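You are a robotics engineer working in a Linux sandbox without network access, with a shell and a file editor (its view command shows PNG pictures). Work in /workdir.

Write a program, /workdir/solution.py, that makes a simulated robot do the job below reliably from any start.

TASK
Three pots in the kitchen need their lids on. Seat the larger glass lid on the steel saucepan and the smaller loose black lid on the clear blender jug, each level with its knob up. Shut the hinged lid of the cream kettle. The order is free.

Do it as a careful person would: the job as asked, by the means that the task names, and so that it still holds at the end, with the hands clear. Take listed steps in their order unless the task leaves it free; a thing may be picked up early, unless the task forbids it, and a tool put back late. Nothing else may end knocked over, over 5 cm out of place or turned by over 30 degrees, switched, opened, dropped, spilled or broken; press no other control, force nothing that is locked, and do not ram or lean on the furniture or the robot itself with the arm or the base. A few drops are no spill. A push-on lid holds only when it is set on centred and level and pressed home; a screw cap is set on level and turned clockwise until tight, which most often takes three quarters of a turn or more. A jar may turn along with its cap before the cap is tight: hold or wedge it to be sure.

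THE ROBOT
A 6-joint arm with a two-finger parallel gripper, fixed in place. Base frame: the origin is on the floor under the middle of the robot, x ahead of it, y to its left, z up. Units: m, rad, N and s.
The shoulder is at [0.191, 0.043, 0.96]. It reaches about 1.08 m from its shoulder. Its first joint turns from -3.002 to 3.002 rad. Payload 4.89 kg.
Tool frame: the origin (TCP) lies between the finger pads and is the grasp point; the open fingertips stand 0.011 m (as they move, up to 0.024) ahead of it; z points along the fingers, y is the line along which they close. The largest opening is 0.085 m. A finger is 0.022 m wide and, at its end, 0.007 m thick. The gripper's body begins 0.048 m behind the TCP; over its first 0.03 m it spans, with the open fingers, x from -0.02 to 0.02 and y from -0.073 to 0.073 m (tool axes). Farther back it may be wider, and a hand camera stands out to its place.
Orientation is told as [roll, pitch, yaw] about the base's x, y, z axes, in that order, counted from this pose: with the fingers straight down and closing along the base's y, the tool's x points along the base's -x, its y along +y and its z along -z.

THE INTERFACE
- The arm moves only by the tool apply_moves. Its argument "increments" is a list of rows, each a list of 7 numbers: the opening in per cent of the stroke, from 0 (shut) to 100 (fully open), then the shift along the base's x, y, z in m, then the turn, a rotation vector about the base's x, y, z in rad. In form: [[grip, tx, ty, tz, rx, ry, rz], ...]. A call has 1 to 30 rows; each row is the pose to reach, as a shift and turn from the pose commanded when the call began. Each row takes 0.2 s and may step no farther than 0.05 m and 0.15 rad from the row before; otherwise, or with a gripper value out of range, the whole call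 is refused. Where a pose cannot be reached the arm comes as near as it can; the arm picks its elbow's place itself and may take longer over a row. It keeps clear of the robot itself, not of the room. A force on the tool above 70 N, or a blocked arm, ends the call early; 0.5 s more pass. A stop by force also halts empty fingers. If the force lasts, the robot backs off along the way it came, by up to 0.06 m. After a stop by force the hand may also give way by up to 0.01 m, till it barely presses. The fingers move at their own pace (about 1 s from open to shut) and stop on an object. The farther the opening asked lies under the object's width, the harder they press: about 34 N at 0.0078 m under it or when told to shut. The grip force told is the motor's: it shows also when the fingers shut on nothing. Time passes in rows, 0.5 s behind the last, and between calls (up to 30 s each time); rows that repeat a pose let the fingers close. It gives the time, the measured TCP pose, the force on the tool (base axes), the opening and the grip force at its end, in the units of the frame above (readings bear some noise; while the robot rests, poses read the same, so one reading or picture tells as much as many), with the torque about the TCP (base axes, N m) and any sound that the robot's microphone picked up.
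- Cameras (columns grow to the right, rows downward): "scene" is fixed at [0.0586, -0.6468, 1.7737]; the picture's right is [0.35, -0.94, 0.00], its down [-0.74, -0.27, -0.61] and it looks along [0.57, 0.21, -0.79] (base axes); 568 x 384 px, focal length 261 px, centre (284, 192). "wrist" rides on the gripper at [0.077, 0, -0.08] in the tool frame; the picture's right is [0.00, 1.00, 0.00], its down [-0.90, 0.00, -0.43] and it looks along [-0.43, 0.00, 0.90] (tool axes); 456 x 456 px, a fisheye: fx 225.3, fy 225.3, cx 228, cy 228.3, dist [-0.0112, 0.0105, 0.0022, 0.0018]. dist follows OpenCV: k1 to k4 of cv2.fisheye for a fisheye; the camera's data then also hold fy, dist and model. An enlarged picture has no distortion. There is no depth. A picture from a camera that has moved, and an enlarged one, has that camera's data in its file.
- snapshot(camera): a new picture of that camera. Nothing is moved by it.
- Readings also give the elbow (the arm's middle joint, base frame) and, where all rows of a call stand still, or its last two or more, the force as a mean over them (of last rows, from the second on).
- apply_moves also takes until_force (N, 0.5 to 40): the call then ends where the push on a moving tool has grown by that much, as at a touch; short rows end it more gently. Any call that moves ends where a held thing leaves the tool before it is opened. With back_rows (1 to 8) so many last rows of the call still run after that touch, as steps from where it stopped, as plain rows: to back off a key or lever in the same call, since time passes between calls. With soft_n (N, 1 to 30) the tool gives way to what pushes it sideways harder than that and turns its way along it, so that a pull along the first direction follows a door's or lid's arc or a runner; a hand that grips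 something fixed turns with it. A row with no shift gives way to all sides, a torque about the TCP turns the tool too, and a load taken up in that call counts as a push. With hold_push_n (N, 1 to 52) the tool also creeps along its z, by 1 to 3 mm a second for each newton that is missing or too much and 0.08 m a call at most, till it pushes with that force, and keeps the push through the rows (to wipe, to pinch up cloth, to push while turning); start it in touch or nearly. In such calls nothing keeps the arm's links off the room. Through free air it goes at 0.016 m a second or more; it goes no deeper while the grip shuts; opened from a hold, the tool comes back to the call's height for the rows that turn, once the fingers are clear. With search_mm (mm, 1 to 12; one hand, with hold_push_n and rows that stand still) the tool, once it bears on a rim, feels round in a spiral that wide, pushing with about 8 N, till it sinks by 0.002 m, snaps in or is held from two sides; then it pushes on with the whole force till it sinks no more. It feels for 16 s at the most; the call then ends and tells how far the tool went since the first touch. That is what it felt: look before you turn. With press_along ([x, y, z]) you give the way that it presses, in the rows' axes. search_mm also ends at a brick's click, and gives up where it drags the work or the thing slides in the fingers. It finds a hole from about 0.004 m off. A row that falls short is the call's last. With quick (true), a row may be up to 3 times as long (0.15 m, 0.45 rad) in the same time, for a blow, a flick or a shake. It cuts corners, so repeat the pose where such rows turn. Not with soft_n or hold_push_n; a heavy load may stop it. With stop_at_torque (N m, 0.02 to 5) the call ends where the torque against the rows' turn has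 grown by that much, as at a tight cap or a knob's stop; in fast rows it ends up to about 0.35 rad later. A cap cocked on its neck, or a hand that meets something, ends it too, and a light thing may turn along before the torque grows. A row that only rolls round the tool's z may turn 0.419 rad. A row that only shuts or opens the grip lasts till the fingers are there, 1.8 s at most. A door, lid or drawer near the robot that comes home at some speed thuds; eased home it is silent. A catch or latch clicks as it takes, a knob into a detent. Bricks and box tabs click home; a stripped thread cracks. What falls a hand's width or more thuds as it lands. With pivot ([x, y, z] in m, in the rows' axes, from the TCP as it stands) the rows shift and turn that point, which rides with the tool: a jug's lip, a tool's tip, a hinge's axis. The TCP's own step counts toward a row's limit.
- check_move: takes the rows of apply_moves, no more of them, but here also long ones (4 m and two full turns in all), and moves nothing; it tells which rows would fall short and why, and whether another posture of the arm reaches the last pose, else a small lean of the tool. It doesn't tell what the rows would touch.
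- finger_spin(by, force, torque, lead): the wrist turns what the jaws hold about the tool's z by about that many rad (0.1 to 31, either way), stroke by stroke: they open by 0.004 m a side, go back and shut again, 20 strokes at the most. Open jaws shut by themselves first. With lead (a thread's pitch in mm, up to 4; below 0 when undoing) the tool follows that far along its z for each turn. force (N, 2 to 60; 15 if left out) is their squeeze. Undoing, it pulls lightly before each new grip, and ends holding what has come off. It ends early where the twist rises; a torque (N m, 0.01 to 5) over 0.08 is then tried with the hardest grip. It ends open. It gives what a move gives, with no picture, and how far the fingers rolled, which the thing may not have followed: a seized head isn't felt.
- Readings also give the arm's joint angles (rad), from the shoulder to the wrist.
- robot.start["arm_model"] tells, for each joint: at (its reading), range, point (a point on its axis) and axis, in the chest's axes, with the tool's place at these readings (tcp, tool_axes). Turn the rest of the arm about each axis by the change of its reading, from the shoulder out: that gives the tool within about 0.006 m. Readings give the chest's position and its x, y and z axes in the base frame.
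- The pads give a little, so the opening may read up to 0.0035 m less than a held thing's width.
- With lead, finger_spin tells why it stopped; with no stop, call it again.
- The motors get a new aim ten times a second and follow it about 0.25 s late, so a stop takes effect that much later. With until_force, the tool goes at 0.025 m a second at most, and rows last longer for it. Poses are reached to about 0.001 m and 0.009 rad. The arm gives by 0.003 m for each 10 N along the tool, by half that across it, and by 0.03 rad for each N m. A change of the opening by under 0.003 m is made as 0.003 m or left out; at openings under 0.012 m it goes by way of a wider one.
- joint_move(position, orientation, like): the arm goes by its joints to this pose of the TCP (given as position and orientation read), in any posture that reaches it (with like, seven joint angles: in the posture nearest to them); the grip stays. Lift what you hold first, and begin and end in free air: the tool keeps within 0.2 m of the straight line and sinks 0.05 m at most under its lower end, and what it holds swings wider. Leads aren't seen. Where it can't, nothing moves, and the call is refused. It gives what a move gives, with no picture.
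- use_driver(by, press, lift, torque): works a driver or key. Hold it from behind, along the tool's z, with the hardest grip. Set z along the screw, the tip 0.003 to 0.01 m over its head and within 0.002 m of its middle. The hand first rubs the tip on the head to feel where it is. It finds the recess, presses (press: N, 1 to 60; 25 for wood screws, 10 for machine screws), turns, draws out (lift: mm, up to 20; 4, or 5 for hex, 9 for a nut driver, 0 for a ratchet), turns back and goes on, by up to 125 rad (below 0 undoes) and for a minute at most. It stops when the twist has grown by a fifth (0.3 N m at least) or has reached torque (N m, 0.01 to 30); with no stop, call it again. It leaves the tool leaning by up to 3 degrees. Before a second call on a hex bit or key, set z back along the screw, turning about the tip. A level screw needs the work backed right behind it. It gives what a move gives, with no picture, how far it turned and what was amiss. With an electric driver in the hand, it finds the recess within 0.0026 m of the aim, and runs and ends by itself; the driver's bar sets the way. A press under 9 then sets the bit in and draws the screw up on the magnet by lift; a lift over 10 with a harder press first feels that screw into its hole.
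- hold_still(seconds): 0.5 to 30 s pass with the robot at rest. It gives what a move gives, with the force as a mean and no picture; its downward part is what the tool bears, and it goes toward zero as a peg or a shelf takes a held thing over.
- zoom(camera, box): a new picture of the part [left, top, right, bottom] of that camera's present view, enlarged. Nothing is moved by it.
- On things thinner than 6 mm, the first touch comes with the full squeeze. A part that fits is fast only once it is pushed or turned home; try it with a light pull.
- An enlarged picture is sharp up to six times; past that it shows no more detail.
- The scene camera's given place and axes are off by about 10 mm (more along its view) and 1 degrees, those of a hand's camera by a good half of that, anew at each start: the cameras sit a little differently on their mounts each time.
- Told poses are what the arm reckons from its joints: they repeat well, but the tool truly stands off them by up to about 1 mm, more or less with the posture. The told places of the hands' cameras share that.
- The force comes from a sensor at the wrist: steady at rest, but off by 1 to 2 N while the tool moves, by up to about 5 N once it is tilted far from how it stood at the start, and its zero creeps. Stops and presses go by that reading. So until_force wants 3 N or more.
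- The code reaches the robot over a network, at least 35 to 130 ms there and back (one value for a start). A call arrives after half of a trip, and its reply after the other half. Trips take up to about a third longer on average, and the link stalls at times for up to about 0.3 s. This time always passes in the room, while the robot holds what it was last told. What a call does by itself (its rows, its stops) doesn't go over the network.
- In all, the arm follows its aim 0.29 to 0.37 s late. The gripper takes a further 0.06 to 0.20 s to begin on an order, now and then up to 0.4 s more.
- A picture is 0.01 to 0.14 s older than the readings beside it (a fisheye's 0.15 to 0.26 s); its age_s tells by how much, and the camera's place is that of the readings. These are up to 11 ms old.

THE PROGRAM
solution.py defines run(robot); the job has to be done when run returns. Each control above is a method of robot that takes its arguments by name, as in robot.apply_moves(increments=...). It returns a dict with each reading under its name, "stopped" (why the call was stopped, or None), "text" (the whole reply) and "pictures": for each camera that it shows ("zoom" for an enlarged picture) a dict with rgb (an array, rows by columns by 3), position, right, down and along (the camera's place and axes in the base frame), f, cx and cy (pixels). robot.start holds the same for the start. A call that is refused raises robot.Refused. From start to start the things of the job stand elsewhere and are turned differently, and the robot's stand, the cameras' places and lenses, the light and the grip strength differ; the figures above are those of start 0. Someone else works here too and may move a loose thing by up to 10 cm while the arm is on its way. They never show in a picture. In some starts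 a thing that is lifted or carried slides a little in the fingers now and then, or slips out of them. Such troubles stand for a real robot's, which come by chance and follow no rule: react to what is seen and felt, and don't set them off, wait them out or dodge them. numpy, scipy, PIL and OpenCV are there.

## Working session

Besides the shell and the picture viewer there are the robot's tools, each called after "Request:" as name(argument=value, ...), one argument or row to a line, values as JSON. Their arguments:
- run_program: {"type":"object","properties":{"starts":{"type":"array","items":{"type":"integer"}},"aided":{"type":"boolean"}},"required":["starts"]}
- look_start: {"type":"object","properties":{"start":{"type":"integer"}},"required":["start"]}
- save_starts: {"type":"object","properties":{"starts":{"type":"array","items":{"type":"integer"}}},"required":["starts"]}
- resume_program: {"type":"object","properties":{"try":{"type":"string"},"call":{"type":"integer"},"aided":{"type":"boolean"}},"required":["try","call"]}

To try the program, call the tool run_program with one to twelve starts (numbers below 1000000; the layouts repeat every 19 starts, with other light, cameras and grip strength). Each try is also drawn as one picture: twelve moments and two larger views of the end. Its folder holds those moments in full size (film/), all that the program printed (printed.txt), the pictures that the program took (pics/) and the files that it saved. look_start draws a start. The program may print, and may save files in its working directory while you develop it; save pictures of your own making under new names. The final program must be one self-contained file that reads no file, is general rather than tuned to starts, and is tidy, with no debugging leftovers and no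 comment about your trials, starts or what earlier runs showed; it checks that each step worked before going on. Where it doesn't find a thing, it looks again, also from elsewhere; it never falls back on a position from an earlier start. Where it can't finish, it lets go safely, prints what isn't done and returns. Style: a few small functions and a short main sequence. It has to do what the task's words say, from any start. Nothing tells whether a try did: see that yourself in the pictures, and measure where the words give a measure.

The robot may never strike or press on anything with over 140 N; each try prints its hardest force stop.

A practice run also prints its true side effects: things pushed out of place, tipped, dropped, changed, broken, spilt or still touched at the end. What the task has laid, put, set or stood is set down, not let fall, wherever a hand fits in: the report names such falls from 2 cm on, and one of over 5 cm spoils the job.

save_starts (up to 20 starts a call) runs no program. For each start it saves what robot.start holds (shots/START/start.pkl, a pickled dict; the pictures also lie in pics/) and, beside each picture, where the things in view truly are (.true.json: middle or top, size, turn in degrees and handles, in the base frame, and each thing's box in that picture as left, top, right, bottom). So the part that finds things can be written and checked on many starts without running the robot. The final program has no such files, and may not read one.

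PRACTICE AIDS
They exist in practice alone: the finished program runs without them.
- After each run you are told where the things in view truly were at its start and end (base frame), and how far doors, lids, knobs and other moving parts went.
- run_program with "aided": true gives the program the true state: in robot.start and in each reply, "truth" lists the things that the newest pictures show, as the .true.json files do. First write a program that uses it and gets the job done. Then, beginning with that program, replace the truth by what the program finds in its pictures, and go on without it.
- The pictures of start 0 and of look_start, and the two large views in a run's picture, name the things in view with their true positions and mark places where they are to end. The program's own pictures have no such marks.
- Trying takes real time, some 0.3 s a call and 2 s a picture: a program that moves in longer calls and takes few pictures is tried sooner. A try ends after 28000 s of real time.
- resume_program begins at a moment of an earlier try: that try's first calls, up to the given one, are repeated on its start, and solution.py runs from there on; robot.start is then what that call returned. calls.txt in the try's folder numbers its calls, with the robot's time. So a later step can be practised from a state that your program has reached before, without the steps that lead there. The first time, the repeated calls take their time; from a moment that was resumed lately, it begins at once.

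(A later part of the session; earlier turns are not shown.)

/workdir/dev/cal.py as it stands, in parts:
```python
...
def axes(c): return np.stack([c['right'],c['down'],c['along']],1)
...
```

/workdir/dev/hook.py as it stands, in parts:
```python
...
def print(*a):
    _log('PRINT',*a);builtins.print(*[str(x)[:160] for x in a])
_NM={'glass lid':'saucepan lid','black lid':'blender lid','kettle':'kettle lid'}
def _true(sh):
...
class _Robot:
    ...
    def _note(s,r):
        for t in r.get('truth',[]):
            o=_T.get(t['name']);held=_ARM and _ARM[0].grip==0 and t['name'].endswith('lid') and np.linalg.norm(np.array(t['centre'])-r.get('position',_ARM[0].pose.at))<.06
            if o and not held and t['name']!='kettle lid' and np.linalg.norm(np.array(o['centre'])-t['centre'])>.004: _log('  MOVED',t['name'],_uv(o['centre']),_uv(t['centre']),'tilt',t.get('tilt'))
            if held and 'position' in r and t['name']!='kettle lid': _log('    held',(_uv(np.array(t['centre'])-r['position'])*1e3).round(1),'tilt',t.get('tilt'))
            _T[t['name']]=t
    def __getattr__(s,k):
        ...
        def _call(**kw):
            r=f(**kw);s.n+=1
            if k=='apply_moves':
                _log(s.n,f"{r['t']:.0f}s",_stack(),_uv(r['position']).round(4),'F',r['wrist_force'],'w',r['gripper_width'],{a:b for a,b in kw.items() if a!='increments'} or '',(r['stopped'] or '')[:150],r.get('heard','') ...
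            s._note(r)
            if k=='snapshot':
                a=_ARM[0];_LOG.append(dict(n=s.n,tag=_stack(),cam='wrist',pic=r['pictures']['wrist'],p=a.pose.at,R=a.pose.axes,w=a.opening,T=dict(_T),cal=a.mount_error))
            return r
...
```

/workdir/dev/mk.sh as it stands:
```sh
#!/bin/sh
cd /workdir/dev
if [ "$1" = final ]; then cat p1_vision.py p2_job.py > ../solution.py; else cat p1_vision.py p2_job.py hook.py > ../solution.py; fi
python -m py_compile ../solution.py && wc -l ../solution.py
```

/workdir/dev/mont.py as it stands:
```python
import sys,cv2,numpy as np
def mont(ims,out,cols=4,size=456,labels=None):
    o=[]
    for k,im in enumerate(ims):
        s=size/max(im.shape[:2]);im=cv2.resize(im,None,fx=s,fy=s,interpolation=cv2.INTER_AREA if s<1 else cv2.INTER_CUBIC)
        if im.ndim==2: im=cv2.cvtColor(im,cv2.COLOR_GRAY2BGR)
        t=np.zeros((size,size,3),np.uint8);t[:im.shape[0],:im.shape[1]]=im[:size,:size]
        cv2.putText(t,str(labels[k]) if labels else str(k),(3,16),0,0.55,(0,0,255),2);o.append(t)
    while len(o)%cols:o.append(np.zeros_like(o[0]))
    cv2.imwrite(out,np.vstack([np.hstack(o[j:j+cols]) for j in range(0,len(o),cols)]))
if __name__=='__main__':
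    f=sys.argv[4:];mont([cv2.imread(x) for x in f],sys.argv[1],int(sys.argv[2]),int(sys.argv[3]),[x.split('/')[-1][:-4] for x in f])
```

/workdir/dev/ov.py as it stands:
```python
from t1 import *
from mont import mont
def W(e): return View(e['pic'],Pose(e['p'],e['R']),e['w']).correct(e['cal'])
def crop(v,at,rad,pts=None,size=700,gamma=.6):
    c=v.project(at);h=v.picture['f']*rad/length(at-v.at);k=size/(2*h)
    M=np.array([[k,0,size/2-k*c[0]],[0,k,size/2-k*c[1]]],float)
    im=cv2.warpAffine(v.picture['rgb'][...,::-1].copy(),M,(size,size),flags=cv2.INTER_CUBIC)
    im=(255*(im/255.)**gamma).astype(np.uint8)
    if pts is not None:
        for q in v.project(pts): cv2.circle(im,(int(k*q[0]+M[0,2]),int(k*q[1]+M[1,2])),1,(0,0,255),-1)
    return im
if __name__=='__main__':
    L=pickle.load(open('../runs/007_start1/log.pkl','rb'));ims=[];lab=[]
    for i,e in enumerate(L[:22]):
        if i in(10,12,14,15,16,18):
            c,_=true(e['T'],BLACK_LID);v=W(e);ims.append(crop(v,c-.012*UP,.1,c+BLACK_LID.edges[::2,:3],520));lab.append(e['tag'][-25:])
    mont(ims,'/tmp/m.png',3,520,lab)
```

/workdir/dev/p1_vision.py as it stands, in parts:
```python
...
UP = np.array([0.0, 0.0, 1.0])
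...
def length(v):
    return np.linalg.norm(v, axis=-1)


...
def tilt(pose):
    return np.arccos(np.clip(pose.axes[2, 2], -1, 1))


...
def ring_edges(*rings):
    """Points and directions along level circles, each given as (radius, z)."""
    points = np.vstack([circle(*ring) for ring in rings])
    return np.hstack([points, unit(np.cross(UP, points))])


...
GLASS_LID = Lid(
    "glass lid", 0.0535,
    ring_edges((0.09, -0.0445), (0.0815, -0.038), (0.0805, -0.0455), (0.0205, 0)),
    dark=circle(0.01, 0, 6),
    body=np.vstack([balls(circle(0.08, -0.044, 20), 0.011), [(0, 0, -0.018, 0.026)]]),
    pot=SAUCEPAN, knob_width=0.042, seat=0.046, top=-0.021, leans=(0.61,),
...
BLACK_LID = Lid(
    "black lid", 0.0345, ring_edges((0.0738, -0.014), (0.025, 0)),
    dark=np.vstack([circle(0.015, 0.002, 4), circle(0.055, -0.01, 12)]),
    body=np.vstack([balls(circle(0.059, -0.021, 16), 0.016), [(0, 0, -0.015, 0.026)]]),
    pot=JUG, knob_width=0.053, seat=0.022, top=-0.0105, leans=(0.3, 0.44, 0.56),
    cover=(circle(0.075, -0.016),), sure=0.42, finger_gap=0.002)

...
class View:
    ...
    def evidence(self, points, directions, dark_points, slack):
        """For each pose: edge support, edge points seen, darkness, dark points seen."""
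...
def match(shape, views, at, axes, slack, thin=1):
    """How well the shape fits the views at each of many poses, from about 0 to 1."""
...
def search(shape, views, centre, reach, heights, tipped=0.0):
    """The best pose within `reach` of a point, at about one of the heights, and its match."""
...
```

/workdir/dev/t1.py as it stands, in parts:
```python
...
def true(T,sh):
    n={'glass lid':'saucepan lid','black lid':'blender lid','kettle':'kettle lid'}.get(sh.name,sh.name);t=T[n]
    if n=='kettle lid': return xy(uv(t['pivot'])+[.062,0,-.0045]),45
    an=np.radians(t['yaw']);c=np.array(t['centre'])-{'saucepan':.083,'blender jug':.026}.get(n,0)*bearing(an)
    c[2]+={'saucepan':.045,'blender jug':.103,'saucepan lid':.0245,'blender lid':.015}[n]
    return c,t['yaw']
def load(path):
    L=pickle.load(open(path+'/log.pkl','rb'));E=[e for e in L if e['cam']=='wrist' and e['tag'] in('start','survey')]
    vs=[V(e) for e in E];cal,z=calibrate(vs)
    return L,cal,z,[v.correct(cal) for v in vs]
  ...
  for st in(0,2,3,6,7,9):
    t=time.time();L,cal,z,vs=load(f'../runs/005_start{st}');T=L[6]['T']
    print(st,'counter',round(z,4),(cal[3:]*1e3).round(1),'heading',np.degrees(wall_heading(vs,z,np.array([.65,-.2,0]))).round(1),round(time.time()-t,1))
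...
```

View /tmp/m.png

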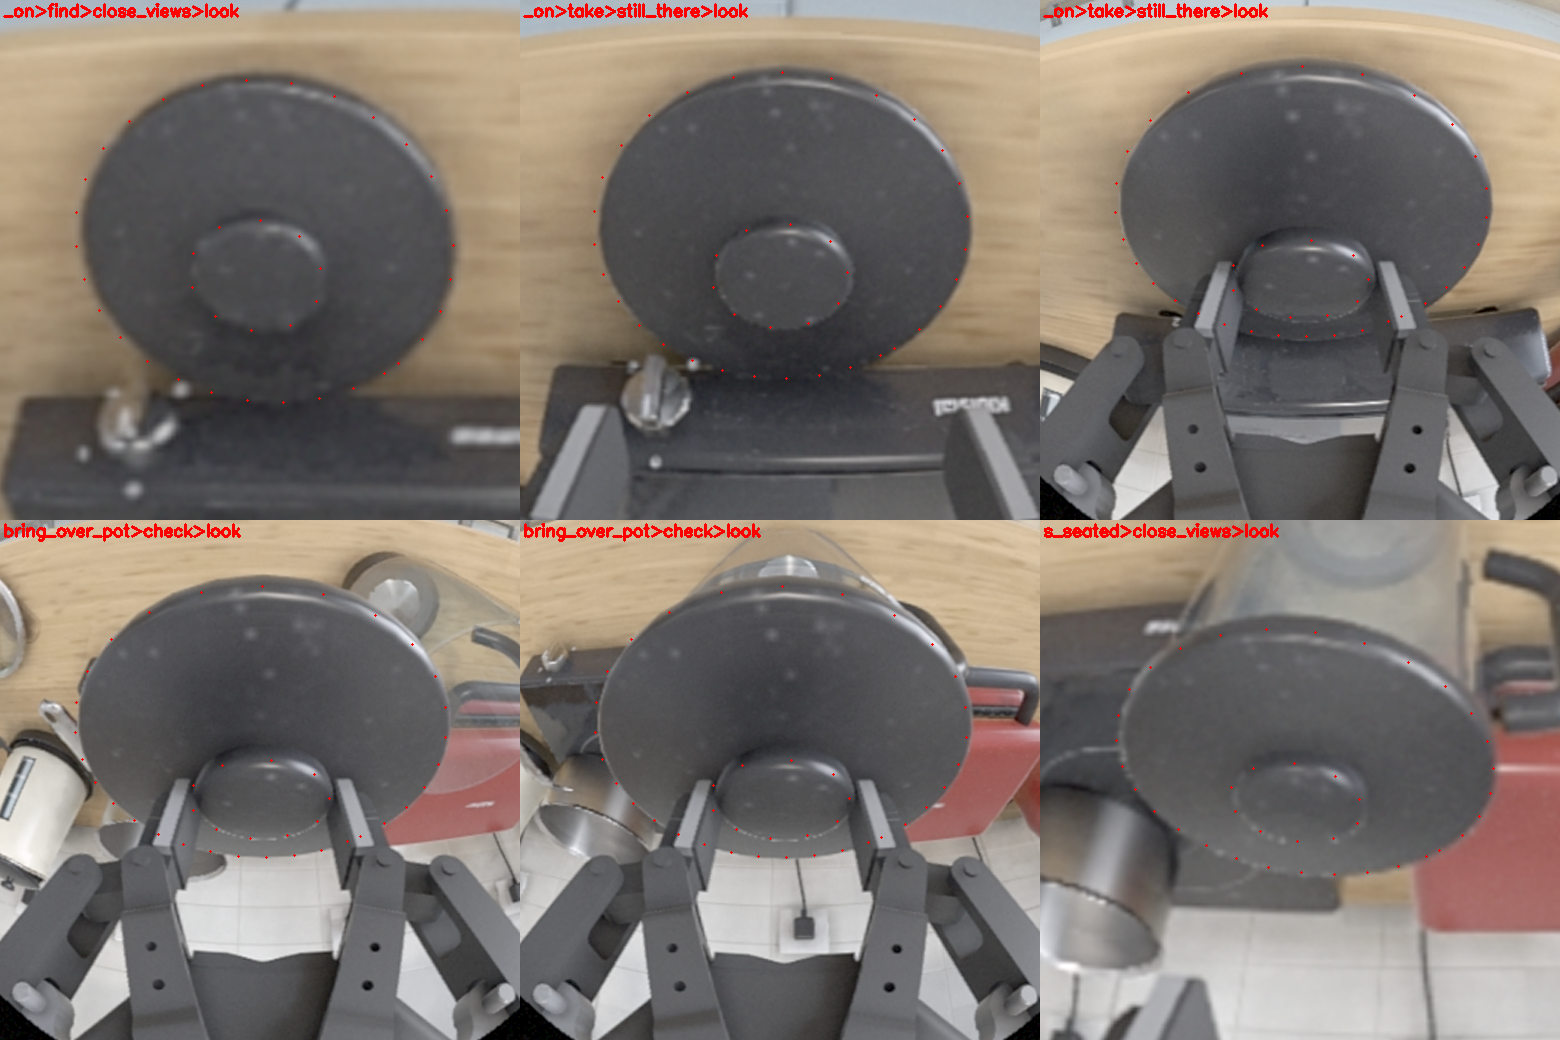

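```bash
cd /workdir/dev; cat > heat2.py <<'E'
from ov import *
import glob
def entries():
    for st in (0,2,3,6,7,9):
        L,cal,z,vs=load(f'../runs/005_start{st}')
        for e in L:
            if e['cam']=='wrist' and e['tag'] not in('start','survey'): e['cal']=cal;yield e
    for f in glob.glob('../runs/007*/log.pkl'):
        for e in pickle.load(open(f,'rb'))[6:]: yield e
E=list(entries());ims=[];lab=[]
rs=np.arange(.012,.096,.0005);zs=np.arange(.008,-.056,-.0005)
for sh,nm in((BLACK_LID,'blender lid'),(GLASS_LID,'saucepan lid')):
    H=np.zeros((2,len(zs),len(rs)));N=np.zeros_like(H)
    for e in E:
        c,_=true(e['T'],sh);v=W(e)
        if e['T'][nm].get('tilt',0)>0 or length(c-v.at)>.3 or (c-v.at)@v.axes[:,2]<.6*length(c-v.at): continue
        an=np.arange(72)*np.pi/36;n=np.c_[np.cos(an),np.sin(an),0*an];t=np.cross(UP,n)
        P=(c+rs[None,:,None,None]*n+zs[:,None,None,None]*UP).reshape(-1,72,3)
        for k,m in enumerate((n@(v.at-c)>.08,n@(v.at-c)<.04)):
            if not m.any(): continue
            s=v.evidence(P[:,m],t[m][None],np.zeros(0),.0005);H[k]+=s[0].reshape(len(zs),-1);N[k]+=s[1].reshape(len(zs),-1)
    H/=N+1
    for k in(0,1):
        h=H[k];pk=(h==maximum_filter(h,7))&(h>.2)
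        print(sh.name,'near far'.split()[k],sorted([(round(h[i,j],2),round(rs[j],4),round(zs[i],4)) for i,j in zip(*np.nonzero(pk))],reverse=True)[:8].__repr__().replace('np.float64',''))
        ims.append(cv2.applyColorMap(np.uint8(np.clip(h/.8,0,1)*255),cv2.COLORMAP_JET));lab.append(sh.name+' near far'.split()[k])
mont(ims,'/tmp/m.png',2,504,lab)
E
python heat2.py
```

```text
black lid near [((0.59), (0.073), (-0.023)), ((0.42), (0.0735), (-0.0105)), ((0.41), (0.0725), (-0.0135)), ((0.39), (0.0245), (0.001)), ((0.24), (0.059), (-0.04)), ((0.23), (0.0235), (-0.0075))]
black lid far [((0.46), (0.0725), (-0.012)), ((0.2), (0.0245), (0.001))]
glass lid near [((0.59), (0.09), (-0.044)), ((0.52), (0.012), (-0.0225)), ((0.48), (0.081), (-0.043)), ((0.47), (0.0785), (-0.047)), ((0.39), (0.018), (-0.0075)), ((0.3), (0.021), (0.0015)), ((0.27), (0.0145), (-0.0015)), ((0.22), (0.012), (0.0045))]
glass lid far [((0.43), (0.0185), (0.0025)), ((0.4), (0.091), (-0.0445)), ((0.4), (0.0805), (-0.0445)), ((0.38), (0.083), (-0.041)), ((0.34), (0.076), (-0.0375)), ((0.26), (0.067), (-0.0355)), ((0.24), (0.082), (-0.0555))]
```

View /tmp/m.png

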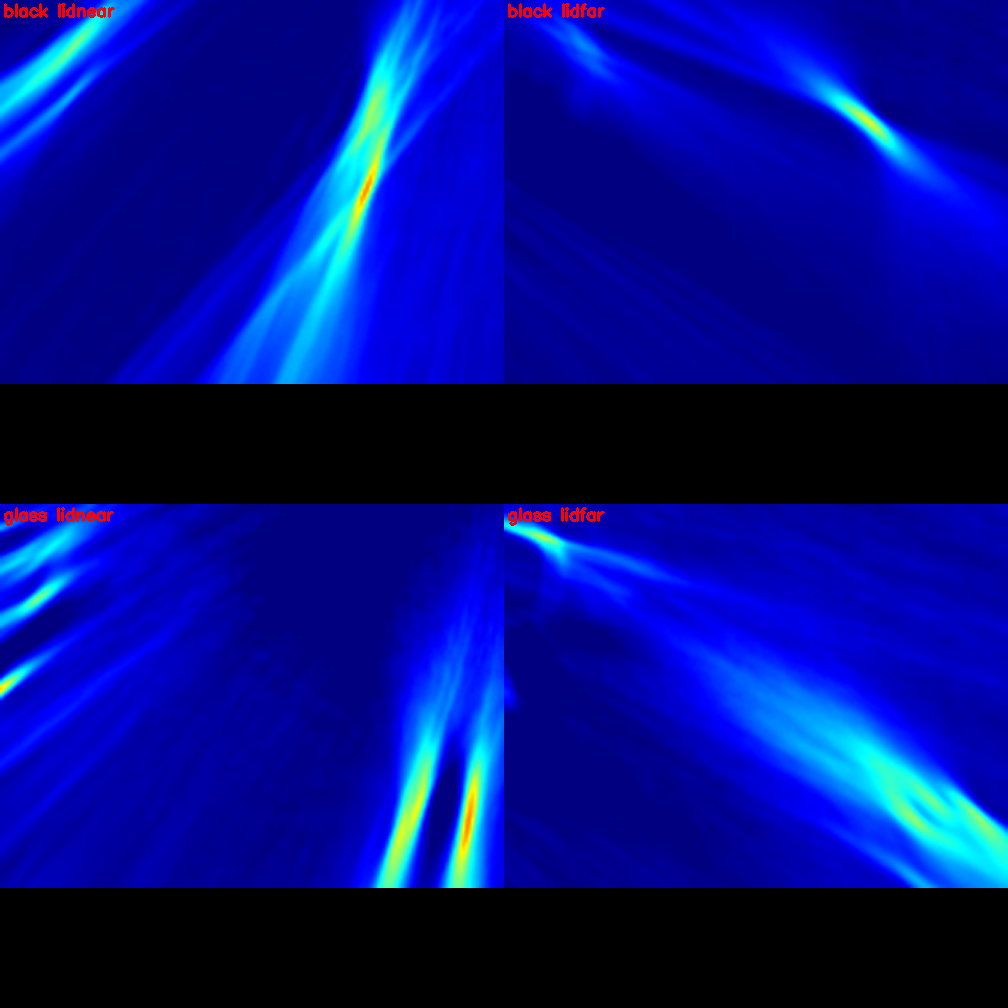

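```bash
cd /workdir/dev; python - <<'E'
s=open('p1_vision.py').read()
s=s.replace("ring_edges((0.0738, -0.014), (0.025, 0))","ring_edges((0.0728, -0.012), (0.073, -0.023), (0.0245, 0.001))")
s=s.replace("ring_edges((0.09, -0.0445), (0.0815, -0.038), (0.0805, -0.0455), (0.0205, 0))","ring_edges((0.0903, -0.0443), (0.0808, -0.044), (0.02, 0.0015), (0.012, -0.0225))")
open('p1_vision.py','w').write(s)
E
python t5.py | cut -c1-170; cat > t6.py <<'E'
from ov import *
import glob
for f in sorted(glob.glob('../runs/007*/log.pkl')):
    L=pickle.load(open(f,'rb'));S=[e for e in L if 'is_seated' in e['tag']]
    for a,b in zip(S[::2],S[1::2]):
        sh=BLACK_LID if uv(a['p'])[1]<.5 else GLASS_LID;c,_=true(a['T'],sh)
        for k in range(2):
            p,s=search(sh,[W(a),W(b)],c,.03,[c[2]],.06);print(sh.name,(uv(p.at-c)*1e3).round(1),np.degrees(tilt(p)).round(1),s.round(2),end=' | ')
        print()
E
python t6.py
```

```text
0
    black lid [-0.4  0.1  0.8] 0.51
         lifted 0  [ 1.4 -0.3 -0.3] t0.1 0.53| [-0.8 -1.4 0.9] t6.9 0.50| [-1.  0.3 -0.1] t3.0 0.50| [ 1.3 -0.1 0.1] t2.4 0.49|
         high 0  [ 1.1 -0.5 -0. ] t0.1 0.54| [ 1.1 -0.5 -0.4] t0.5 0.55| [ 1.5 -0.3 0. ] t0.3 0.54| [ 0.9 -0.6 -0.6] t0.7 0.55|
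         beside 0  [ 0.3 -0.3 0. ] t0.2 0.54| [ 0.1 -0.2 -0. ] t0.6 0.55| [ 0.1 -0.5 0.2] t0.4 0.54| [-0.4 -0.3 -0.7] t2.1 0.52|
         over 0  [ 1. -1.3 -0.2] t0.2 0.54| [ 0.4 -0.8 -0.3] t0.5 0.54| [ 1.4 -1.3 -0.1] t1.6 0.53| [ 0.6 -2.  1.9] t2.6 0.50|
    glass lid [-0.2 -1.   0.1] 0.69
         lifted 0  [0.1 1.1 0.6] t0.0 0.66| [0.2 0.4 0.7] t0.7 0.68| [0.2 0.6 0.7] t0.5 0.67| [-0.  2.6 -0.2] t1.6 0.59|
         high 0  [0.5 0.6 0.4] t0.0 0.64| [ 0.4 -0.5 0.6] t1.1 0.66| [ 0.4 -0.4 0.3] t1.0 0.66| [ 0.5 -0.2 0.6] t0.8 0.66|
         beside 0  [ 1.  1. -0.5] t0.1 0.61| [ 1.4 -0.1 0.2] t1.4 0.62| [ 0.7 1. -0.4] t0.6 0.60| [ 1.  0.6 -0.3] t0.3 0.62|
         over 0  [-0.  0.6 -0.4] t0.1 0.57| [-0.  0.6 -0.5] t0.1 0.57| [ 0.2 -0.6 0.4] t1.2 0.57| [ 0.  0.7 -0.4] t0.2 0.57|
2
    black lid [ 0.6 -0.4 -0.9] 0.59
         lifted 0  [0.1 0.1 1.2] t0.0 0.58| [-0.6 0.2 1.1] t0.9 0.58| [-0.3 0.1 1.4] t0.6 0.58| [-0.2 0.1 1.2] t0.5 0.58|
         high 0  [0.6 0.5 0.5] t0.0 0.53| [0.4 0.5 0.4] t0.5 0.54| [0.6 0.4 0.5] t1.0 0.54| [0.4 0.3 0.5] t1.1 0.54|
         beside 0  [0.1 0.8 0.5] t0.0 0.57| [-0.4 0.7 0.6] t0.6 0.57| [-0.8 0.9 0.6] t0.7 0.56| [-0.4 0.7 0.7] t0.7 0.57|
         over 0  [-0.  0.7 1. ] t0.1 0.58| [-0.3 0.6 1.1] t0.5 0.58| [-0.6 0.3 0.9] t1.8 0.56| [-1.  0.1 1.8] t0.8 0.57|
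    glass lid [ 0.7 -0.9  0. ] 0.73
         lifted 12  [ 1.2 1.8 -1.9] t0.2 0.31| [-0.2 6.2 -1.2] t13.1 0.64| [ -1.5 14. -23.1] t32.9 0.25| [ 0.6 6.2 -1. ] t13.0 0.65|
         high 19  [ 0.9 5.7 -0.9] t0.1 0.21| [ 1. -2.7 0.3] t3.8 0.24| [ 1.2 11.3 -10.7] t23.8 0.43| [ 1.5 11.4 -11. ] t23.8 0.43|
         beside 20  [ 1.  4.2 -2.4] t0.2 0.21| [ 0.6 4.7 -1.1] t2.2 0.21| [ 1.1 11.6 -11.3] t24.8 0.43| [ 1.2 11.7 -11.6] t24.4 0.44|
         over 20  [ 1.4 6.4 -1.3] t0.3 0.16| [ 1.2 4.2 -2.2] t1.8 0.22| [ -0.6 11.8 -10.9] t22.8 0.42| [ 1.9 11.6 -11. ] t24.3 0.39|
3
    black lid [ 1.5 -1.1  1.4] 0.58
         lifted 1  [ 0.2 0.1 -0.4] t0.1 0.60| [-0.3 0. -0.4] t0.8 0.60| [-1.3 -2.5 2.6] t6.5 0.53| [-0.6 -3.2 -0.3] t9.3 0.53|
         high 1  [-1.1 -0.8 -0.6] t0.1 0.56| [-1.5 -0.8 -0.5] t1.0 0.56| [-1.4 -2.9 1. ] t8.4 0.46| [-1. -5.4 2.7] t8.2 0.48|
         beside 1  [-0.3 -0.4 -0.6] t0.0 0.58| [-0.3 -0.3 -0.6] t0.6 0.59| [-0.3 -0.2 -0.9] t0.9 0.58| [-0. -0.1 -0.8] t0.8 0.59|
         over 1  [-0.7 -1.1 0.1] t0.1 0.57| [-0.5 -0.8 -0.1] t0.4 0.57| [ 0.2 -1.1 0.4] t1.0 0.56| [-0.6 -0.8 -0.4] t0.3 0.57|
    glass lid [ 2.  -0.7  0.4] 0.72
         lifted 0  [-1.1 0.3 0.2] t0.0 0.72| [-1.  0.3 0.1] t0.2 0.72| [-1.8 0.3 -0.2] t0.5 0.70| [-1.  0.1 0.2] t0.4 0.71|
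         high 0  [-0.5 -0.3 0.5] t0.0 0.63| [-0.8 -0.7 0.4] t0.8 0.64| [-0.8 -0.6 0.6] t0.4 0.63| [-1.3 -0.7 0.2] t0.8 0.64|
         beside 0  [-0.8 -0.2 0.3] t0.3 0.65| [-0.6 2.5 0.6] t1.5 0.64| [-0.1 2.7 0.3] t1.3 0.63| [-0.7 2.6 -0.1] t1.2 0.66|
         over 0  [-0.7 -0.1 -0.2] t0.3 0.64| [-0.7 0.2 -0.2] t0.4 0.64| [-1.8 1.6 -0.2] t0.9 0.61| [-0.2 0.1 -0.2] t0.2 0.64|
6
    black lid [-0.6 -0.6 -0.3] 0.49
         lifted 0  [0.3 0.6 0.7] t0.0 0.55| [0.6 0.6 0.5] t0.9 0.56| [ 0.2 -0.2 2.6] t6.1 0.48| [-0.6 1.3 0.7] t0.8 0.54|
         high 0  [1. 0.1 0.8] t0.0 0.52| [1.2 0.2 0.5] t0.3 0.51| [0.1 0.5 0.7] t0.5 0.52| [0.7 0. 1. ] t0.4 0.52|
         beside 0  [-0.5 1.2 0.1] t0.0 0.53| [-1.  1.4 -0.2] t0.8 0.54| [-1.4 1.  0. ] t1.2 0.54| [-1.1 1.1 0.2] t0.7 0.54|
         over 0  [-1.  0.8 0.4] t0.0 0.52| [-1.  1. -0.7] t1.0 0.52| [-0.8 1.2 -0.6] t0.6 0.52| [-1.6 0.9 0.1] t0.9 0.51|
    glass lid [-1.   0.2 -0.1] 0.61
         lifted 0  [ 1.2 -0.1 -0.1] t0.0 0.61| [ 1.6 -0.4 0.1] t0.5 0.60| [ 1.7 -0.4 0. ] t0.6 0.60| [ 0.6 13.2 -2.4] t5.0 0.40|
         high 0  [ 1. -0.1 0.8] t0.0 0.57| [ 0.8 -0.9 0.9] t0.8 0.58| [1.1 0.6 0.9] t0.3 0.55| [ 1.3 -0.9 1.1] t1.2 0.56|
         beside 0  [ 0.5 -0.3 0. ] t0.0 0.58| [ 0.7 -0.8 -0. ] t0.9 0.57| [ 0.9 1.4 -0.7] t1.6 0.52| [-1.1 0.1 0.4] t1.0 0.51|
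         over 0  [ 0.6 -0.5 -0.7] t0.0 0.57| [ 0.7 -0.1 -1.1] t1.1 0.56| [ 1.2 -0.2 -1.2] t1.3 0.56| [ 0.7 -0.2 -0.8] t0.9 0.57|
7
    black lid [0.5 0.4 0.7] 0.52
         lifted 0  [-0.5 -0.3 0.2] t0.0 0.51| [-2.1 0.4 -0.3] t0.8 0.50| [-1.8 -2.2 4.6] t6.1 0.55| [-3.7 -1.2 3.8] t7.1 0.51|
         high 0  [-0.9 0.1 -0.1] t0.0 0.52| [-1.5 0.1 -0.2] t0.8 0.52| [-1.  0.1 0. ] t1.3 0.52| [-0.7 0.1 -0.1] t0.4 0.52|
         beside 0  [-1.2 0.8 -0.8] t0.0 0.53| [-2.  0.8 -0.9] t0.9 0.54| [-1.6 1. -1.7] t1.0 0.52| [-1.6 1. -1.2] t0.7 0.53|
         over 0  [-1.3 -0.3 -0.5] t0.0 0.51| [-1.5 -0.7 -0.1] t0.6 0.51| [-1.3 -0.4 -0.3] t0.2 0.51| [-1.3 -0.4 -0.2] t0.4 0.51|
    glass lid [-0.6  0.8  0.4] 0.62
         lifted 0  [-0.5 -0.1 -1.3] t0.0 0.65| [-0.4 -0.7 -0.8] t0.9 0.65| [ 0.3 -0.6 -1. ] t1.0 0.64| [ 0. -0.2 -1.1] t0.4 0.64|
         high 0  [ 0.7 -0.6 0.2] t0.0 0.58| [ 0.2 -1.1 0.1] t1.0 0.58| [ 1.2 -0.7 -0.2] t0.5 0.58| [ 0.3 -0.5 -0. ] t0.3 0.57|
         beside 0  [ 0.8 0.3 -0.2] t0.0 0.56| [ 0.4 -0.3 0. ] t1.0 0.55| [ 1.2 1.9 -0.3] t1.3 0.55| [ 1.2 0.7 -0.5] t0.7 0.56|
         over 0  [ 0.5 -0.5 -0.2] t0.0 0.53| [ 0.7 0.2 -0.7] t0.8 0.53| [ 0.3 0.2 -0.7] t0.8 0.53| [ 0.9 0.1 -0.7] t0.8 0.53|
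9
    black lid [ 1.3 -0.1 -1.5] 0.51
         lifted 0  [ 0.4 -0.7 1.1] t0.0 0.56| [ 0.8 -0.7 0.8] t1.0 0.55| [ 0.8 -0.9 0.8] t0.9 0.55| [-0. -0.7 1.4] t1.2 0.54|
         high 0  [-0.5 -0.2 0.6] t0.1 0.54| [-1.3 0.1 0.8] t0.8 0.54| [-1.2 0.1 1.1] t0.8 0.53| [-2.  0.2 -0. ] t1.2 0.52|
         beside 0  [-0.1 -0.  0.8] t0.1 0.56| [-0.5 -0.1 0.9] t0.8 0.57| [-0.4 0.1 0.7] t0.7 0.57| [-0.1 0.1 0.8] t1.0 0.56|
         over 0  [-0.4 0.2 0.9] t0.2 0.54| [ 0.4 -0.4 1.4] t1.0 0.54| [-1.1 0.1 0.5] t2.3 0.51| [-1.1 0.1 0.9] t1.6 0.53|
    glass lid [ 1.9  0.2 -0.6] 0.61
         lifted 0  [-0.3 0.8 37.7] t0.0 0.05| [ 1.8 -19.5 28.8] t11.7 0.27| [-0.3 0.2 -0.6] t0.5 0.68| [-0.3 0.1 -0.5] t0.6 0.68|
         high 0  [ -1.4 -2.9 178.8] t0.0 -0.16| [ 0.3  4.1 187.1] t8.7 -0.10| [ 0.1 -7.8 192.1] t11.2 -0.06| [-16.1  3.6 187.9] t15.4 -0.08|
black lid [ 0.5 -0.4  0.1] 0.4 0.49 | black lid [ 0.5  0.1 -0.2] 0.4 0.48 | 
black lid [ 0.9 -1.1  0.5] 0.6 0.48 | black lid [ 0.9 -0.9  0.4] 0.5 0.48 | 
black lid [ 0.4 -0.8 -0.2] 0.6 0.48 | black lid [ 0.3 -1.  -0. ] 0.8 0.48 | 
black lid [ 1.3 -0.5 -0. ] 0.7 0.48 | black lid [ 1.  -0.3 -0.2] 0.7 0.48 | 
glass lid [ 1.4  0.6 -0.7] 1.9 0.63 | glass lid [ 1.4  0.7 -1. ] 1.9 0.63 | 
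black lid [-0.6 -0.4 -1.1] 1.2 0.43 | black lid [-0.5 -0.2 -1.3] 1.1 0.43 | 
glass lid [ 0.6  0.3 -1.2] 1.7 0.56 | glass lid [ 0.7  0.1 -1. ] 1.7 0.56 | 
```

```bash
cd /workdir/dev; python - <<'E'
s=open('p1_vision.py').read()
s=s.replace("sure=0.42, finger_gap=0.002","sure=0.33, finger_gap=0.003")
open('p1_vision.py','w').write(s)
s=open('hook.py').read()
s=s.replace("t['name']!='kettle lid' and np.linalg","t['name'] not in('kettle lid','slice of bread') and np.linalg")
s=s.replace("(r['stopped'] or '')[:150]","(r['stopped'] or '').replace('the force on the tool changed by as much as was asked','TOUCH').split('; the comm')[0][:200]")
open('hook.py','w').write(s)
E
./mk.sh; cat > sumr.py <<'E'
import sys,glob,re,numpy as np
for d in sorted(glob.glob(f'/workdir/runs/{sys.argv[1]}_*')):
    L=open(d+'/log.txt').read().split('\n');print('==',d.split('/')[-1],next((l.split()[1] for l in L[::-1] if re.match(r'\d+ \d+s',l)),''))
    prev=None;call=''
    for l in L:
        if re.match(r'\d+ \d+s',l):
            call=' '.join(l.split()[:3])[:70]
            if 'set_opening' in l: prev=None
            if ('stopped' in l or 'fell' in l) and not ('TOUCH' in l and('lower' in l or 'kettle' in l)): print('  STOP',l[:260])
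            if re.search('thud|crack',l): print('  SOUND',call,l[-30:])
        if 'MOVED' in l: print(l[:120],'@',call)
        if 'PRINT' in l: print(' ',l[:200])
        if 'held' in l and l.startswith('    held'):
            v=np.array(l.split('[')[1].split(']')[0].split(),float);t=float(l.split()[-1])
            if prev is not None and(np.abs(v-prev[0]).max()>2 or abs(t-prev[1])>2): print('  SLID',prev,v,t,'@',call)
            prev=(v,t)
E
```

```text
866 ../solution.py
```

Request:
run_program(
  starts=[23,27,29,30,31,32,33,34],
  aided=true,
)

```text
start 23: the program ran to its end; ended at 308 s after 193 calls; force stops 0; side effects: blender lid was dropped, not set down; picture: runs/008_start23/film.png
truly, at the start (base frame, m): saucepan lid middle [0.441, -0.327, 0.929], turned -105.0 degrees; saucepan middle [0.737, -0.256, 1.014], turned 126.0 degrees; blender lid middle [0.622, -0.085, 0.919], turned -135.0 degrees; blender jug middle [0.824, 0.113, 1.003], turned 52.0 degrees; kettle lid middle [0.589, -0.54, 1.172], turned to 82.0 degrees (shut 0.0, open 82.0); microwave door middle [0.037, -0.749, 1.041], turned to 0.0 degrees (shut 0.0, open 100.0); toaster lever middle [0.402, -0.657, 1.026], slid to -0.0 (shut 0.0, open 0.076); toaster browning dial middle [0.304, -0.601, 0.938], turned to 100.0 degrees (shut 0.0, open 250.0); slice of bread middle [0.507, -0.748, 1.457]; bowl middle [0.274, -0.444, 0.931], turned -135.0 degrees; orange middle [0.381, -0.875, 1.486]; toaster middle [0.424, -0.679, 0.995], turned -135.0 degrees
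truly, at the end (base frame, m): saucepan lid middle [0.785, -0.325, 1.08], turned -108.0 degrees; saucepan middle [0.737, -0.256, 1.014], turned 126.0 degrees; blender lid middle [0.724, 0.027, 0.969], turned -128.0 degrees; blender jug middle [0.824, 0.113, 1.003], turned 52.0 degrees; kettle lid middle [0.625, -0.505, 1.115], turned to -0.0 degrees (shut 0.0, open 82.0); induction plate heat dial middle [0.631, -0.178, 0.937], turned to 210.0 degrees (shut 210.0, open 0.0); plate middle [0.755, -0.5, 1.461], turned -135.0 degrees; induction plate middle [0.812, -0.246, 0.932], turned -135.0 degrees; induction plate plug middle [0.876, -0.537, 1.1], turned -135.0 degrees; kettle middle [0.604, -0.524, 1.014], turned -135.0 degrees; kettle switch middle [0.519, -0.473, 0.938], turned to 0.0 degrees (shut 0.0, open 14.0); kettle base middle [0.627, -0.502, 0.911], turned -135.0 degrees; induction plate cord middle [0.883, -0.487, 0.946]; slice of bread middle [0.606, -0.649, 1.457]; kettle base plug middle [0.707, -0.706, 1.1], turned -135.0 degrees
truly, parts that move: kettle lid turns from 0 (shut) to 82 (open) degrees: 82 at the start, -0 to 82 on the way, -0 at the end; microwave door turns from 0 (shut) to 100 (open) degrees: 0 at the start, 0 to 0 on the way, 0 at the end; toaster lever slides from 0 (shut) to 76 (open) mm: -0 at the start, -0 to -0 on the way, -0 at the end; toaster browning dial turns from 0 (shut) to 250 (open) degrees: 100 at the start, 100 to 100 on the way, 100 at the end; kettle switch turns from 0 (shut) to 14 (open) degrees: 0 at the start, 0 to 0 on the way, 0 at the end; induction plate heat dial turns from 210 (shut) to 0 (open) degrees: 210 at the start, 210 to 210 on the way, 210 at the end; toaster cancel button slides from 0 (shut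) to 2 (open) mm: -0 at the start, -0 to -0 on the way, -0 at the end; sandwich press switch turns from -7 (shut) to 7 (open) degrees: -7 at the start, -7 to -7 on the way, -7 at the end
Could not put the black lid on the blender jug yet: the blender jug is not to be seen under the lid.
Could not put the black lid on the blender jug yet: the arm fell short.
Could not put the black lid on the blender jug yet: the arm fell short.
Could not put the black lid on the blender jug yet: the arm fell short.
Not done: put the black lid on the blender jug.
Could not put the glass lid on the saucepan yet: stopped in row 5: the held thing left the tool; the commanded pose is now the measured one.

start 27: the program ran to its end; ended at 163 s after 96 calls; force stops 0; side effects: none; picture: runs/008_start27/film.png
truly, at the start (base frame, m): saucepan lid middle [0.403, -0.29, 0.929], turned -52.0 degrees; saucepan middle [0.72, -0.283, 1.014], turned 148.0 degrees; blender lid middle [0.587, -0.12, 0.919], turned -135.0 degrees; blender jug middle [0.767, 0.046, 1.003], turned 45.0 degrees; kettle lid middle [0.554, -0.575, 1.172], turned to 82.0 degrees (shut 0.0, open 82.0)
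truly, at the end (base frame, m): saucepan lid middle [0.791, -0.326, 1.08], turned -53.0 degrees; saucepan middle [0.72, -0.283, 1.014], turned 149.0 degrees; blender lid middle [0.747, 0.028, 1.112], turned -135.0 degrees; blender jug middle [0.767, 0.046, 1.003], turned 45.0 degrees; kettle lid middle [0.589, -0.54, 1.115], turned to -0.0 degrees (shut 0.0, open 82.0); induction plate heat dial middle [0.595, -0.213, 0.937], turned to 210.0 degrees (shut 210.0, open 0.0); induction plate middle [0.776, -0.281, 0.932], turned -135.0 degrees; plate middle [0.72, -0.536, 1.461], turned -135.0 degrees; induction plate plug middle [0.841, -0.572, 1.1], turned -135.0 degrees; kettle middle [0.569, -0.56, 1.014], turned -135.0 degrees; induction plate cord middle [0.847, -0.522, 0.946]; kettle switch middle [0.484, -0.508, 0.938], turned to 0.0 degrees (shut 0.0, open 14.0); kettle base middle [0.591, -0.537, 0.911], turned -135.0 degrees
truly, parts that move: kettle lid turns from 0 (shut) to 82 (open) degrees: 82 at the start, -0 to 82 on the way, -0 at the end; toaster cancel button slides from 0 (shut) to 2 (open) mm: -0 at the start, -0 to -0 on the way, -0 at the end; kettle switch turns from 0 (shut) to 14 (open) degrees: 0 at the start, 0 to 0 on the way, 0 at the end; toaster lever slides from 0 (shut) to 76 (open) mm: -0 at the start, -0 to -0 on the way, -0 at the end; toaster browning dial turns from 0 (shut) to 250 (open) degrees: 100 at the start, 100 to 100 on the way, 100 at the end; induction plate heat dial turns from 210 (shut) to 0 (open) degrees: 210 at the start, 210 to 210 on the way, 210 at the end; sandwich press switch turns from -7 (shut) to 7 (open) degrees: -7 at the start, -7 to -7 on the way, -7 at the end; sandwich press plate turns from 0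 (shut) to 100 (open) degrees: -0 at the start, -0 to -0 on the way, -0 at the end

start 29: the program did not end by itself; ended at 13 s after 11 calls; force stops 0; side effects: none; picture: runs/008_start29/film.png
truly, at the start (base frame, m): saucepan lid middle [0.391, -0.268, 0.929], turned -73.0 degrees; saucepan middle [0.702, -0.221, 1.014], turned 143.0 degrees; blender lid middle [0.587, -0.049, 0.919], turned -135.0 degrees; blender jug middle [0.759, 0.16, 1.003], turned 39.0 degrees; kettle lid middle [0.554, -0.505, 1.172], turned to 82.0 degrees (shut 0.0, open 82.0); induction plate heat dial middle [0.595, -0.142, 0.937], turned to 210.0 degrees (shut 210.0, open 0.0)
truly, at the end (base frame, m): saucepan lid middle [0.391, -0.268, 0.929], turned -73.0 degrees; saucepan middle [0.702, -0.221, 1.014], turned 143.0 degrees; blender lid middle [0.587, -0.049, 0.919], turned -135.0 degrees; blender jug middle [0.759, 0.16, 1.003], turned 39.0 degrees; kettle lid middle [0.554, -0.505, 1.172], turned to 82.0 degrees (shut 0.0, open 82.0); induction plate heat dial middle [0.595, -0.142, 0.937], turned to 210.0 degrees (shut 210.0, open 0.0); induction plate middle [0.776, -0.21, 0.932], turned -135.0 degrees
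truly, parts that move: kettle lid turns from 0 (shut) to 82 (open) degrees: 82 at the start, 82 to 82 on the way, 82 at the end; induction plate heat dial turns from 210 (shut) to 0 (open) degrees: 210 at the start, 210 to 210 on the way, 210 at the end; toaster lever slides from 0 (shut) to 76 (open) mm: -0 at the start, -0 to -0 on the way, -0 at the end; toaster cancel button slides from 0 (shut) to 2 (open) mm: -0 at the start, -0 to -0 on the way, -0 at the end; kettle switch turns from 0 (shut) to 14 (open) degrees: 0 at the start, 0 to 0 on the way, 0 at the end; toaster browning dial turns from 0 (shut) to 250 (open) degrees: 100 at the start, 100 to 100 on the way, 100 at the end

start 30: the program ran to its end; ended at 169 s after 101 calls; force stops 0; side effects: none; picture: runs/008_start30/film.png
truly, at the start (base frame, m): saucepan lid middle [0.432, -0.365, 0.929], turned 97.0 degrees; saucepan middle [0.808, -0.266, 1.014], turned 45.0 degrees; blender lid middle [0.587, -0.12, 0.919], turned -135.0 degrees; blender jug middle [0.738, 0.041, 1.003], turned 45.0 degrees; kettle lid middle [0.554, -0.575, 1.172], turned to 82.0 degrees (shut 0.0, open 82.0)
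truly, at the end (base frame, m): saucepan lid middle [0.749, -0.326, 1.081], turned 97.0 degrees; saucepan middle [0.808, -0.266, 1.014], turned 45.0 degrees; blender lid middle [0.717, 0.022, 1.112], turned -135.0 degrees; blender jug middle [0.738, 0.041, 1.003], turned 45.0 degrees; kettle lid middle [0.589, -0.54, 1.115], turned to -0.0 degrees (shut 0.0, open 82.0); induction plate heat dial middle [0.595, -0.213, 0.937], turned to 210.0 degrees (shut 210.0, open 0.0); induction plate middle [0.776, -0.281, 0.932], turned -135.0 degrees; plate middle [0.72, -0.536, 1.461], turned -135.0 degrees; induction plate plug middle [0.841, -0.572, 1.1], turned -135.0 degrees; kettle middle [0.569, -0.56, 1.014], turned -135.0 degrees; kettle switch middle [0.484, -0.508, 0.938], turned to 0.0 degrees (shut 0.0, open 14.0); kettle base middle [0.591, -0.537, 0.911], turned -135.0 degrees; induction plate cord middle [0.847, -0.522, 0.946]
truly, parts that move: kettle lid turns from 0 (shut) to 82 (open) degrees: 82 at the start, -0 to 82 on the way, -0 at the end; kettle switch turns from 0 (shut) to 14 (open) degrees: 0 at the start, 0 to 0 on the way, 0 at the end; toaster lever slides from 0 (shut) to 76 (open) mm: -0 at the start, -0 to -0 on the way, -0 at the end; toaster browning dial turns from 0 (shut) to 250 (open) degrees: 100 at the start, 100 to 100 on the way, 100 at the end; toaster cancel button slides from 0 (shut) to 2 (open) mm: -0 at the start, -0 to -0 on the way, -0 at the end; induction plate heat dial turns from 210 (shut) to 0 (open) degrees: 210 at the start, 210 to 210 on the way, 210 at the end; sandwich press switch turns from -7 (shut) to 7 (open) degrees: -7 at the start, -7 to -7 on the way, -7 at the end; sandwich press plate turns from 0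 (shut) to 100 (open) degrees: -0 at the start, -0 to -0 on the way, -0 at the end

start 31: the program ran to its end; ended at 199 s after 119 calls; force stops 0; side effects: none; picture: runs/008_start31/film.png
truly, at the start (base frame, m): saucepan lid middle [0.407, -0.253, 0.929], turned -132.0 degrees; saucepan middle [0.782, -0.243, 1.014], turned 48.0 degrees; blender lid middle [0.587, -0.049, 0.919], turned -135.0 degrees; blender jug middle [0.767, 0.117, 1.003], turned 45.0 degrees; kettle lid middle [0.554, -0.505, 1.172], turned to 82.0 degrees (shut 0.0, open 82.0); induction plate heat dial middle [0.595, -0.142, 0.937], turned to 210.0 degrees (shut 210.0, open 0.0)
truly, at the end (base frame, m): saucepan lid middle [0.727, -0.305, 1.08], turned -129.0 degrees; saucepan middle [0.782, -0.243, 1.014], turned 48.0 degrees; blender lid middle [0.747, 0.098, 1.112], turned -132.0 degrees; blender jug middle [0.767, 0.117, 1.003], turned 45.0 degrees; kettle lid middle [0.589, -0.469, 1.115], turned to -0.0 degrees (shut 0.0, open 82.0); induction plate middle [0.776, -0.21, 0.932], turned -135.0 degrees; induction plate heat dial middle [0.595, -0.142, 0.937], turned to 210.0 degrees (shut 210.0, open 0.0); plate middle [0.72, -0.465, 1.461], turned -135.0 degrees; induction plate plug middle [0.841, -0.501, 1.1], turned -135.0 degrees; kettle middle [0.569, -0.489, 1.014], turned -135.0 degrees; induction plate cord middle [0.847, -0.451, 0.946]; sandwich press switch middle [0.868, 0.066, 0.928], turned to -7.0 degrees (shut -7.0, open 7.0); kettle switch middle [0.484, -0.438, 0.938], turned to 0.0 degrees (shut 0.0, open 14.0); kettle base middle [0.591, -0.467, 0.911], turned -135.0 degrees; sandwich press plug middle [1.117, -0.225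, 1.1], turned -135.0 degrees
truly, parts that move: kettle lid turns from 0 (shut) to 82 (open) degrees: 82 at the start, -0 to 82 on the way, -0 at the end; induction plate heat dial turns from 210 (shut) to 0 (open) degrees: 210 at the start, 210 to 210 on the way, 210 at the end; toaster lever slides from 0 (shut) to 76 (open) mm: -0 at the start, -0 to -0 on the way, -0 at the end; toaster cancel button slides from 0 (shut) to 2 (open) mm: -0 at the start, -0 to -0 on the way, -0 at the end; kettle switch turns from 0 (shut) to 14 (open) degrees: 0 at the start, 0 to 0 on the way, 0 at the end; toaster browning dial turns from 0 (shut) to 250 (open) degrees: 100 at the start, 100 to 100 on the way, 100 at the end; sandwich press switch turns from -7 (shut) to 7 (open) degrees: -7 at the start, -7 to -7 on the way, -7 at the end; sandwich press plate turns from 0 (shut) to 100 (open) degrees: -0 at the start, -0 to -0 on the way, -0 at the end
Could not put the glass lid on the saucepan yet: stopped in row 4: the held thing left the tool; the commanded pose is now the measured one.

start 32: the program ran to its end; ended at 165 s after 103 calls; force stops 0; side effects: none; picture: runs/008_start32/film.png
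truly, at the start (base frame, m): saucepan lid middle [0.433, -0.288, 0.929], turned 27.0 degrees; saucepan middle [0.75, -0.264, 1.014], turned 128.0 degrees; blender lid middle [0.622, -0.085, 0.919], turned -135.0 degrees; blender jug middle [0.784, 0.108, 1.003], turned 54.0 degrees; kettle lid middle [0.589, -0.54, 1.172], turned to 82.0 degrees (shut 0.0, open 82.0)
truly, at the end (base frame, m): saucepan lid middle [0.802, -0.33, 1.08], turned 27.0 degrees; saucepan middle [0.75, -0.264, 1.014], turned 128.0 degrees; blender lid middle [0.767, 0.088, 1.112], turned -135.0 degrees; blender jug middle [0.784, 0.108, 1.003], turned 53.0 degrees; kettle lid middle [0.624, -0.505, 1.115], turned to -0.0 degrees (shut 0.0, open 82.0); induction plate middle [0.812, -0.246, 0.932], turned -135.0 degrees; induction plate heat dial middle [0.631, -0.178, 0.937], turned to 210.0 degrees (shut 210.0, open 0.0); induction plate plug middle [0.876, -0.537, 1.1], turned -135.0 degrees; plate middle [0.755, -0.501, 1.461], turned -135.0 degrees; sandwich press plug middle [1.152, -0.261, 1.1], turned -135.0 degrees; sandwich press switch middle [0.903, 0.03, 0.928], turned to -7.0 degrees (shut -7.0, open 7.0); induction plate cord middle [0.882, -0.487, 0.946]; kettle middle [0.604, -0.524, 1.014], turned -135.0 degrees; sandwich press plate middle [1.061, 0.028, 0.993], turned to -0.0 degrees (shut 0.0, open 100.0)
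truly, parts that move: kettle lid turns from 0 (shut) to 82 (open) degrees: 82 at the start, -0 to 82 on the way, -0 at the end; toaster cancel button slides from 0 (shut) to 2 (open) mm: -0 at the start, -0 to -0 on the way, -0 at the end; toaster lever slides from 0 (shut) to 76 (open) mm: -0 at the start, -0 to -0 on the way, -0 at the end; toaster browning dial turns from 0 (shut) to 250 (open) degrees: 100 at the start, 100 to 100 on the way, 100 at the end; kettle switch turns from 0 (shut) to 14 (open) degrees: 0 at the start, 0 to 0 on the way, 0 at the end; induction plate heat dial turns from 210 (shut) to 0 (open) degrees: 210 at the start, 210 to 210 on the way, 210 at the end; sandwich press switch turns from -7 (shut) to 7 (open) degrees: -7 at the start, -7 to -7 on the way, -7 at the end; sandwich press plate turns from 0 (shut) to 100 (open) degrees: -0 at the start, -0 to -0 on the way, -0 at the end

start 33: the program ran to its end; ended at 160 s after 96 calls; force stops 0; side effects: none; picture: runs/008_start33/film.png
truly, at the start (base frame, m): saucepan lid middle [0.417, -0.294, 0.929], turned 63.0 degrees; saucepan middle [0.799, -0.247, 1.014], turned -121.0 degrees; blender lid middle [0.565, -0.112, 0.919], turned 146.0 degrees; blender jug middle [0.803, 0.081, 1.003], turned 45.0 degrees; kettle lid middle [0.589, -0.54, 1.172], turned to 82.0 degrees (shut 0.0, open 82.0)
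truly, at the end (base frame, m): saucepan lid middle [0.841, -0.175, 1.08], turned 64.0 degrees; saucepan middle [0.799, -0.247, 1.014], turned -121.0 degrees; blender lid middle [0.784, 0.062, 1.112], turned 146.0 degrees; blender jug middle [0.803, 0.081, 1.003], turned 45.0 degrees; kettle lid middle [0.625, -0.505, 1.115], turned to -0.0 degrees (shut 0.0, open 82.0); induction plate middle [0.812, -0.246, 0.932], turned -135.0 degrees; sandwich press plate middle [1.061, 0.028, 0.993], turned to -0.0 degrees (shut 0.0, open 100.0); induction plate heat dial middle [0.631, -0.178, 0.937], turned to 210.0 degrees (shut 210.0, open 0.0); sandwich press middle [1.078, 0.012, 0.934], turned -135.0 degrees; sandwich press plug middle [1.152, -0.261, 1.1], turned -135.0 degrees
truly, parts that move: kettle lid turns from 0 (shut) to 82 (open) degrees: 82 at the start, -0 to 82 on the way, -0 at the end; toaster cancel button slides from 0 (shut) to 2 (open) mm: -0 at the start, -0 to -0 on the way, -0 at the end; toaster lever slides from 0 (shut) to 76 (open) mm: -0 at the start, -0 to -0 on the way, -0 at the end; toaster browning dial turns from 0 (shut) to 250 (open) degrees: 100 at the start, 100 to 100 on the way, 100 at the end; kettle switch turns from 0 (shut) to 14 (open) degrees: 0 at the start, 0 to 0 on the way, 0 at the end; induction plate heat dial turns from 210 (shut) to 0 (open) degrees: 210 at the start, 210 to 210 on the way, 210 at the end; sandwich press switch turns from -7 (shut) to 7 (open) degrees: -7 at the start, -7 to -7 on the way, -7 at the end; sandwich press plate turns from 0 (shut) to 100 (open) degrees: -0 at the start, -0 to -0 on the way, -0 at the end

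start 34: the program ran to its end; ended at 359 s after 230 calls; force stops 0; side effects: blender lid was dropped, not set down; picture: runs/008_start34/film.png
truly, at the start (base frame, m): saucepan lid middle [0.45, -0.323, 0.929], turned 91.0 degrees; saucepan middle [0.844, -0.231, 1.014], turned 45.0 degrees; blender lid middle [0.622, -0.085, 0.919], turned -135.0 degrees; blender jug middle [0.859, 0.186, 1.003], turned 49.0 degrees; kettle lid middle [0.589, -0.54, 1.172], turned to 82.0 degrees (shut 0.0, open 82.0); induction plate heat dial middle [0.631, -0.178, 0.937], turned to 210.0 degrees (shut 210.0, open 0.0)
truly, at the end (base frame, m): saucepan lid middle [0.785, -0.289, 1.08], turned 90.0 degrees; saucepan middle [0.844, -0.231, 1.014], turned 45.0 degrees; blender lid middle [0.727, 0.079, 0.974], turned 131.0 degrees; blender jug middle [0.859, 0.187, 1.003], turned 49.0 degrees; kettle lid middle [0.625, -0.505, 1.115], turned to -0.0 degrees (shut 0.0, open 82.0); induction plate heat dial middle [0.631, -0.178, 0.937], turned to 210.0 degrees (shut 210.0, open 0.0); induction plate middle [0.812, -0.246, 0.932], turned -135.0 degrees; kettle middle [0.604, -0.524, 1.014], turned -135.0 degrees; induction plate plug middle [0.876, -0.537, 1.1], turned -135.0 degrees; kettle switch middle [0.519, -0.473, 0.938], turned to 0.0 degrees (shut 0.0, open 14.0); kettle base middle [0.627, -0.502, 0.911], turned -135.0 degrees; induction plate cord middle [0.883, -0.487, 0.946]
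truly, parts that move: kettle lid turns from 0 (shut) to 82 (open) degrees: 82 at the start, -0 to 82 on the way, -0 at the end; induction plate heat dial turns from 210 (shut) to 0 (open) degrees: 210 at the start, 210 to 210 on the way, 210 at the end; toaster cancel button slides from 0 (shut) to 2 (open) mm: -0 at the start, -0 to -0 on the way, -0 at the end; toaster lever slides from 0 (shut) to 76 (open) mm: -0 at the start, -0 to -0 on the way, -0 at the end; toaster browning dial turns from 0 (shut) to 250 (open) degrees: 100 at the start, 100 to 100 on the way, 100 at the end; kettle switch turns from 0 (shut) to 14 (open) degrees: 0 at the start, 0 to 0 on the way, 0 at the end; sandwich press plate turns from 0 (shut) to 100 (open) degrees: -0 at the start, -0 to -0 on the way, -0 at the end; sandwich press switch turns from -7 (shut) to 7 (open) degrees: -7 at the start, -7 to -7 on the way, -7 at the end
Could not put the black lid on the blender jug yet: the blender jug is not to be seen under the lid.
Could not put the black lid on the blender jug yet: stopped in row 3: the held thing left the tool; the commanded pose is now the measured one.
Could not put the black lid on the blender jug yet: the blender jug is not to be seen under the lid.
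Could not put the black lid on the blender jug yet: the arm fell short.
Not done: put the black lid on the blender jug.
Could not put the glass lid on the saucepan yet: stopped in row 5: the held thing left the tool; the commanded pose is now the measured one.
```

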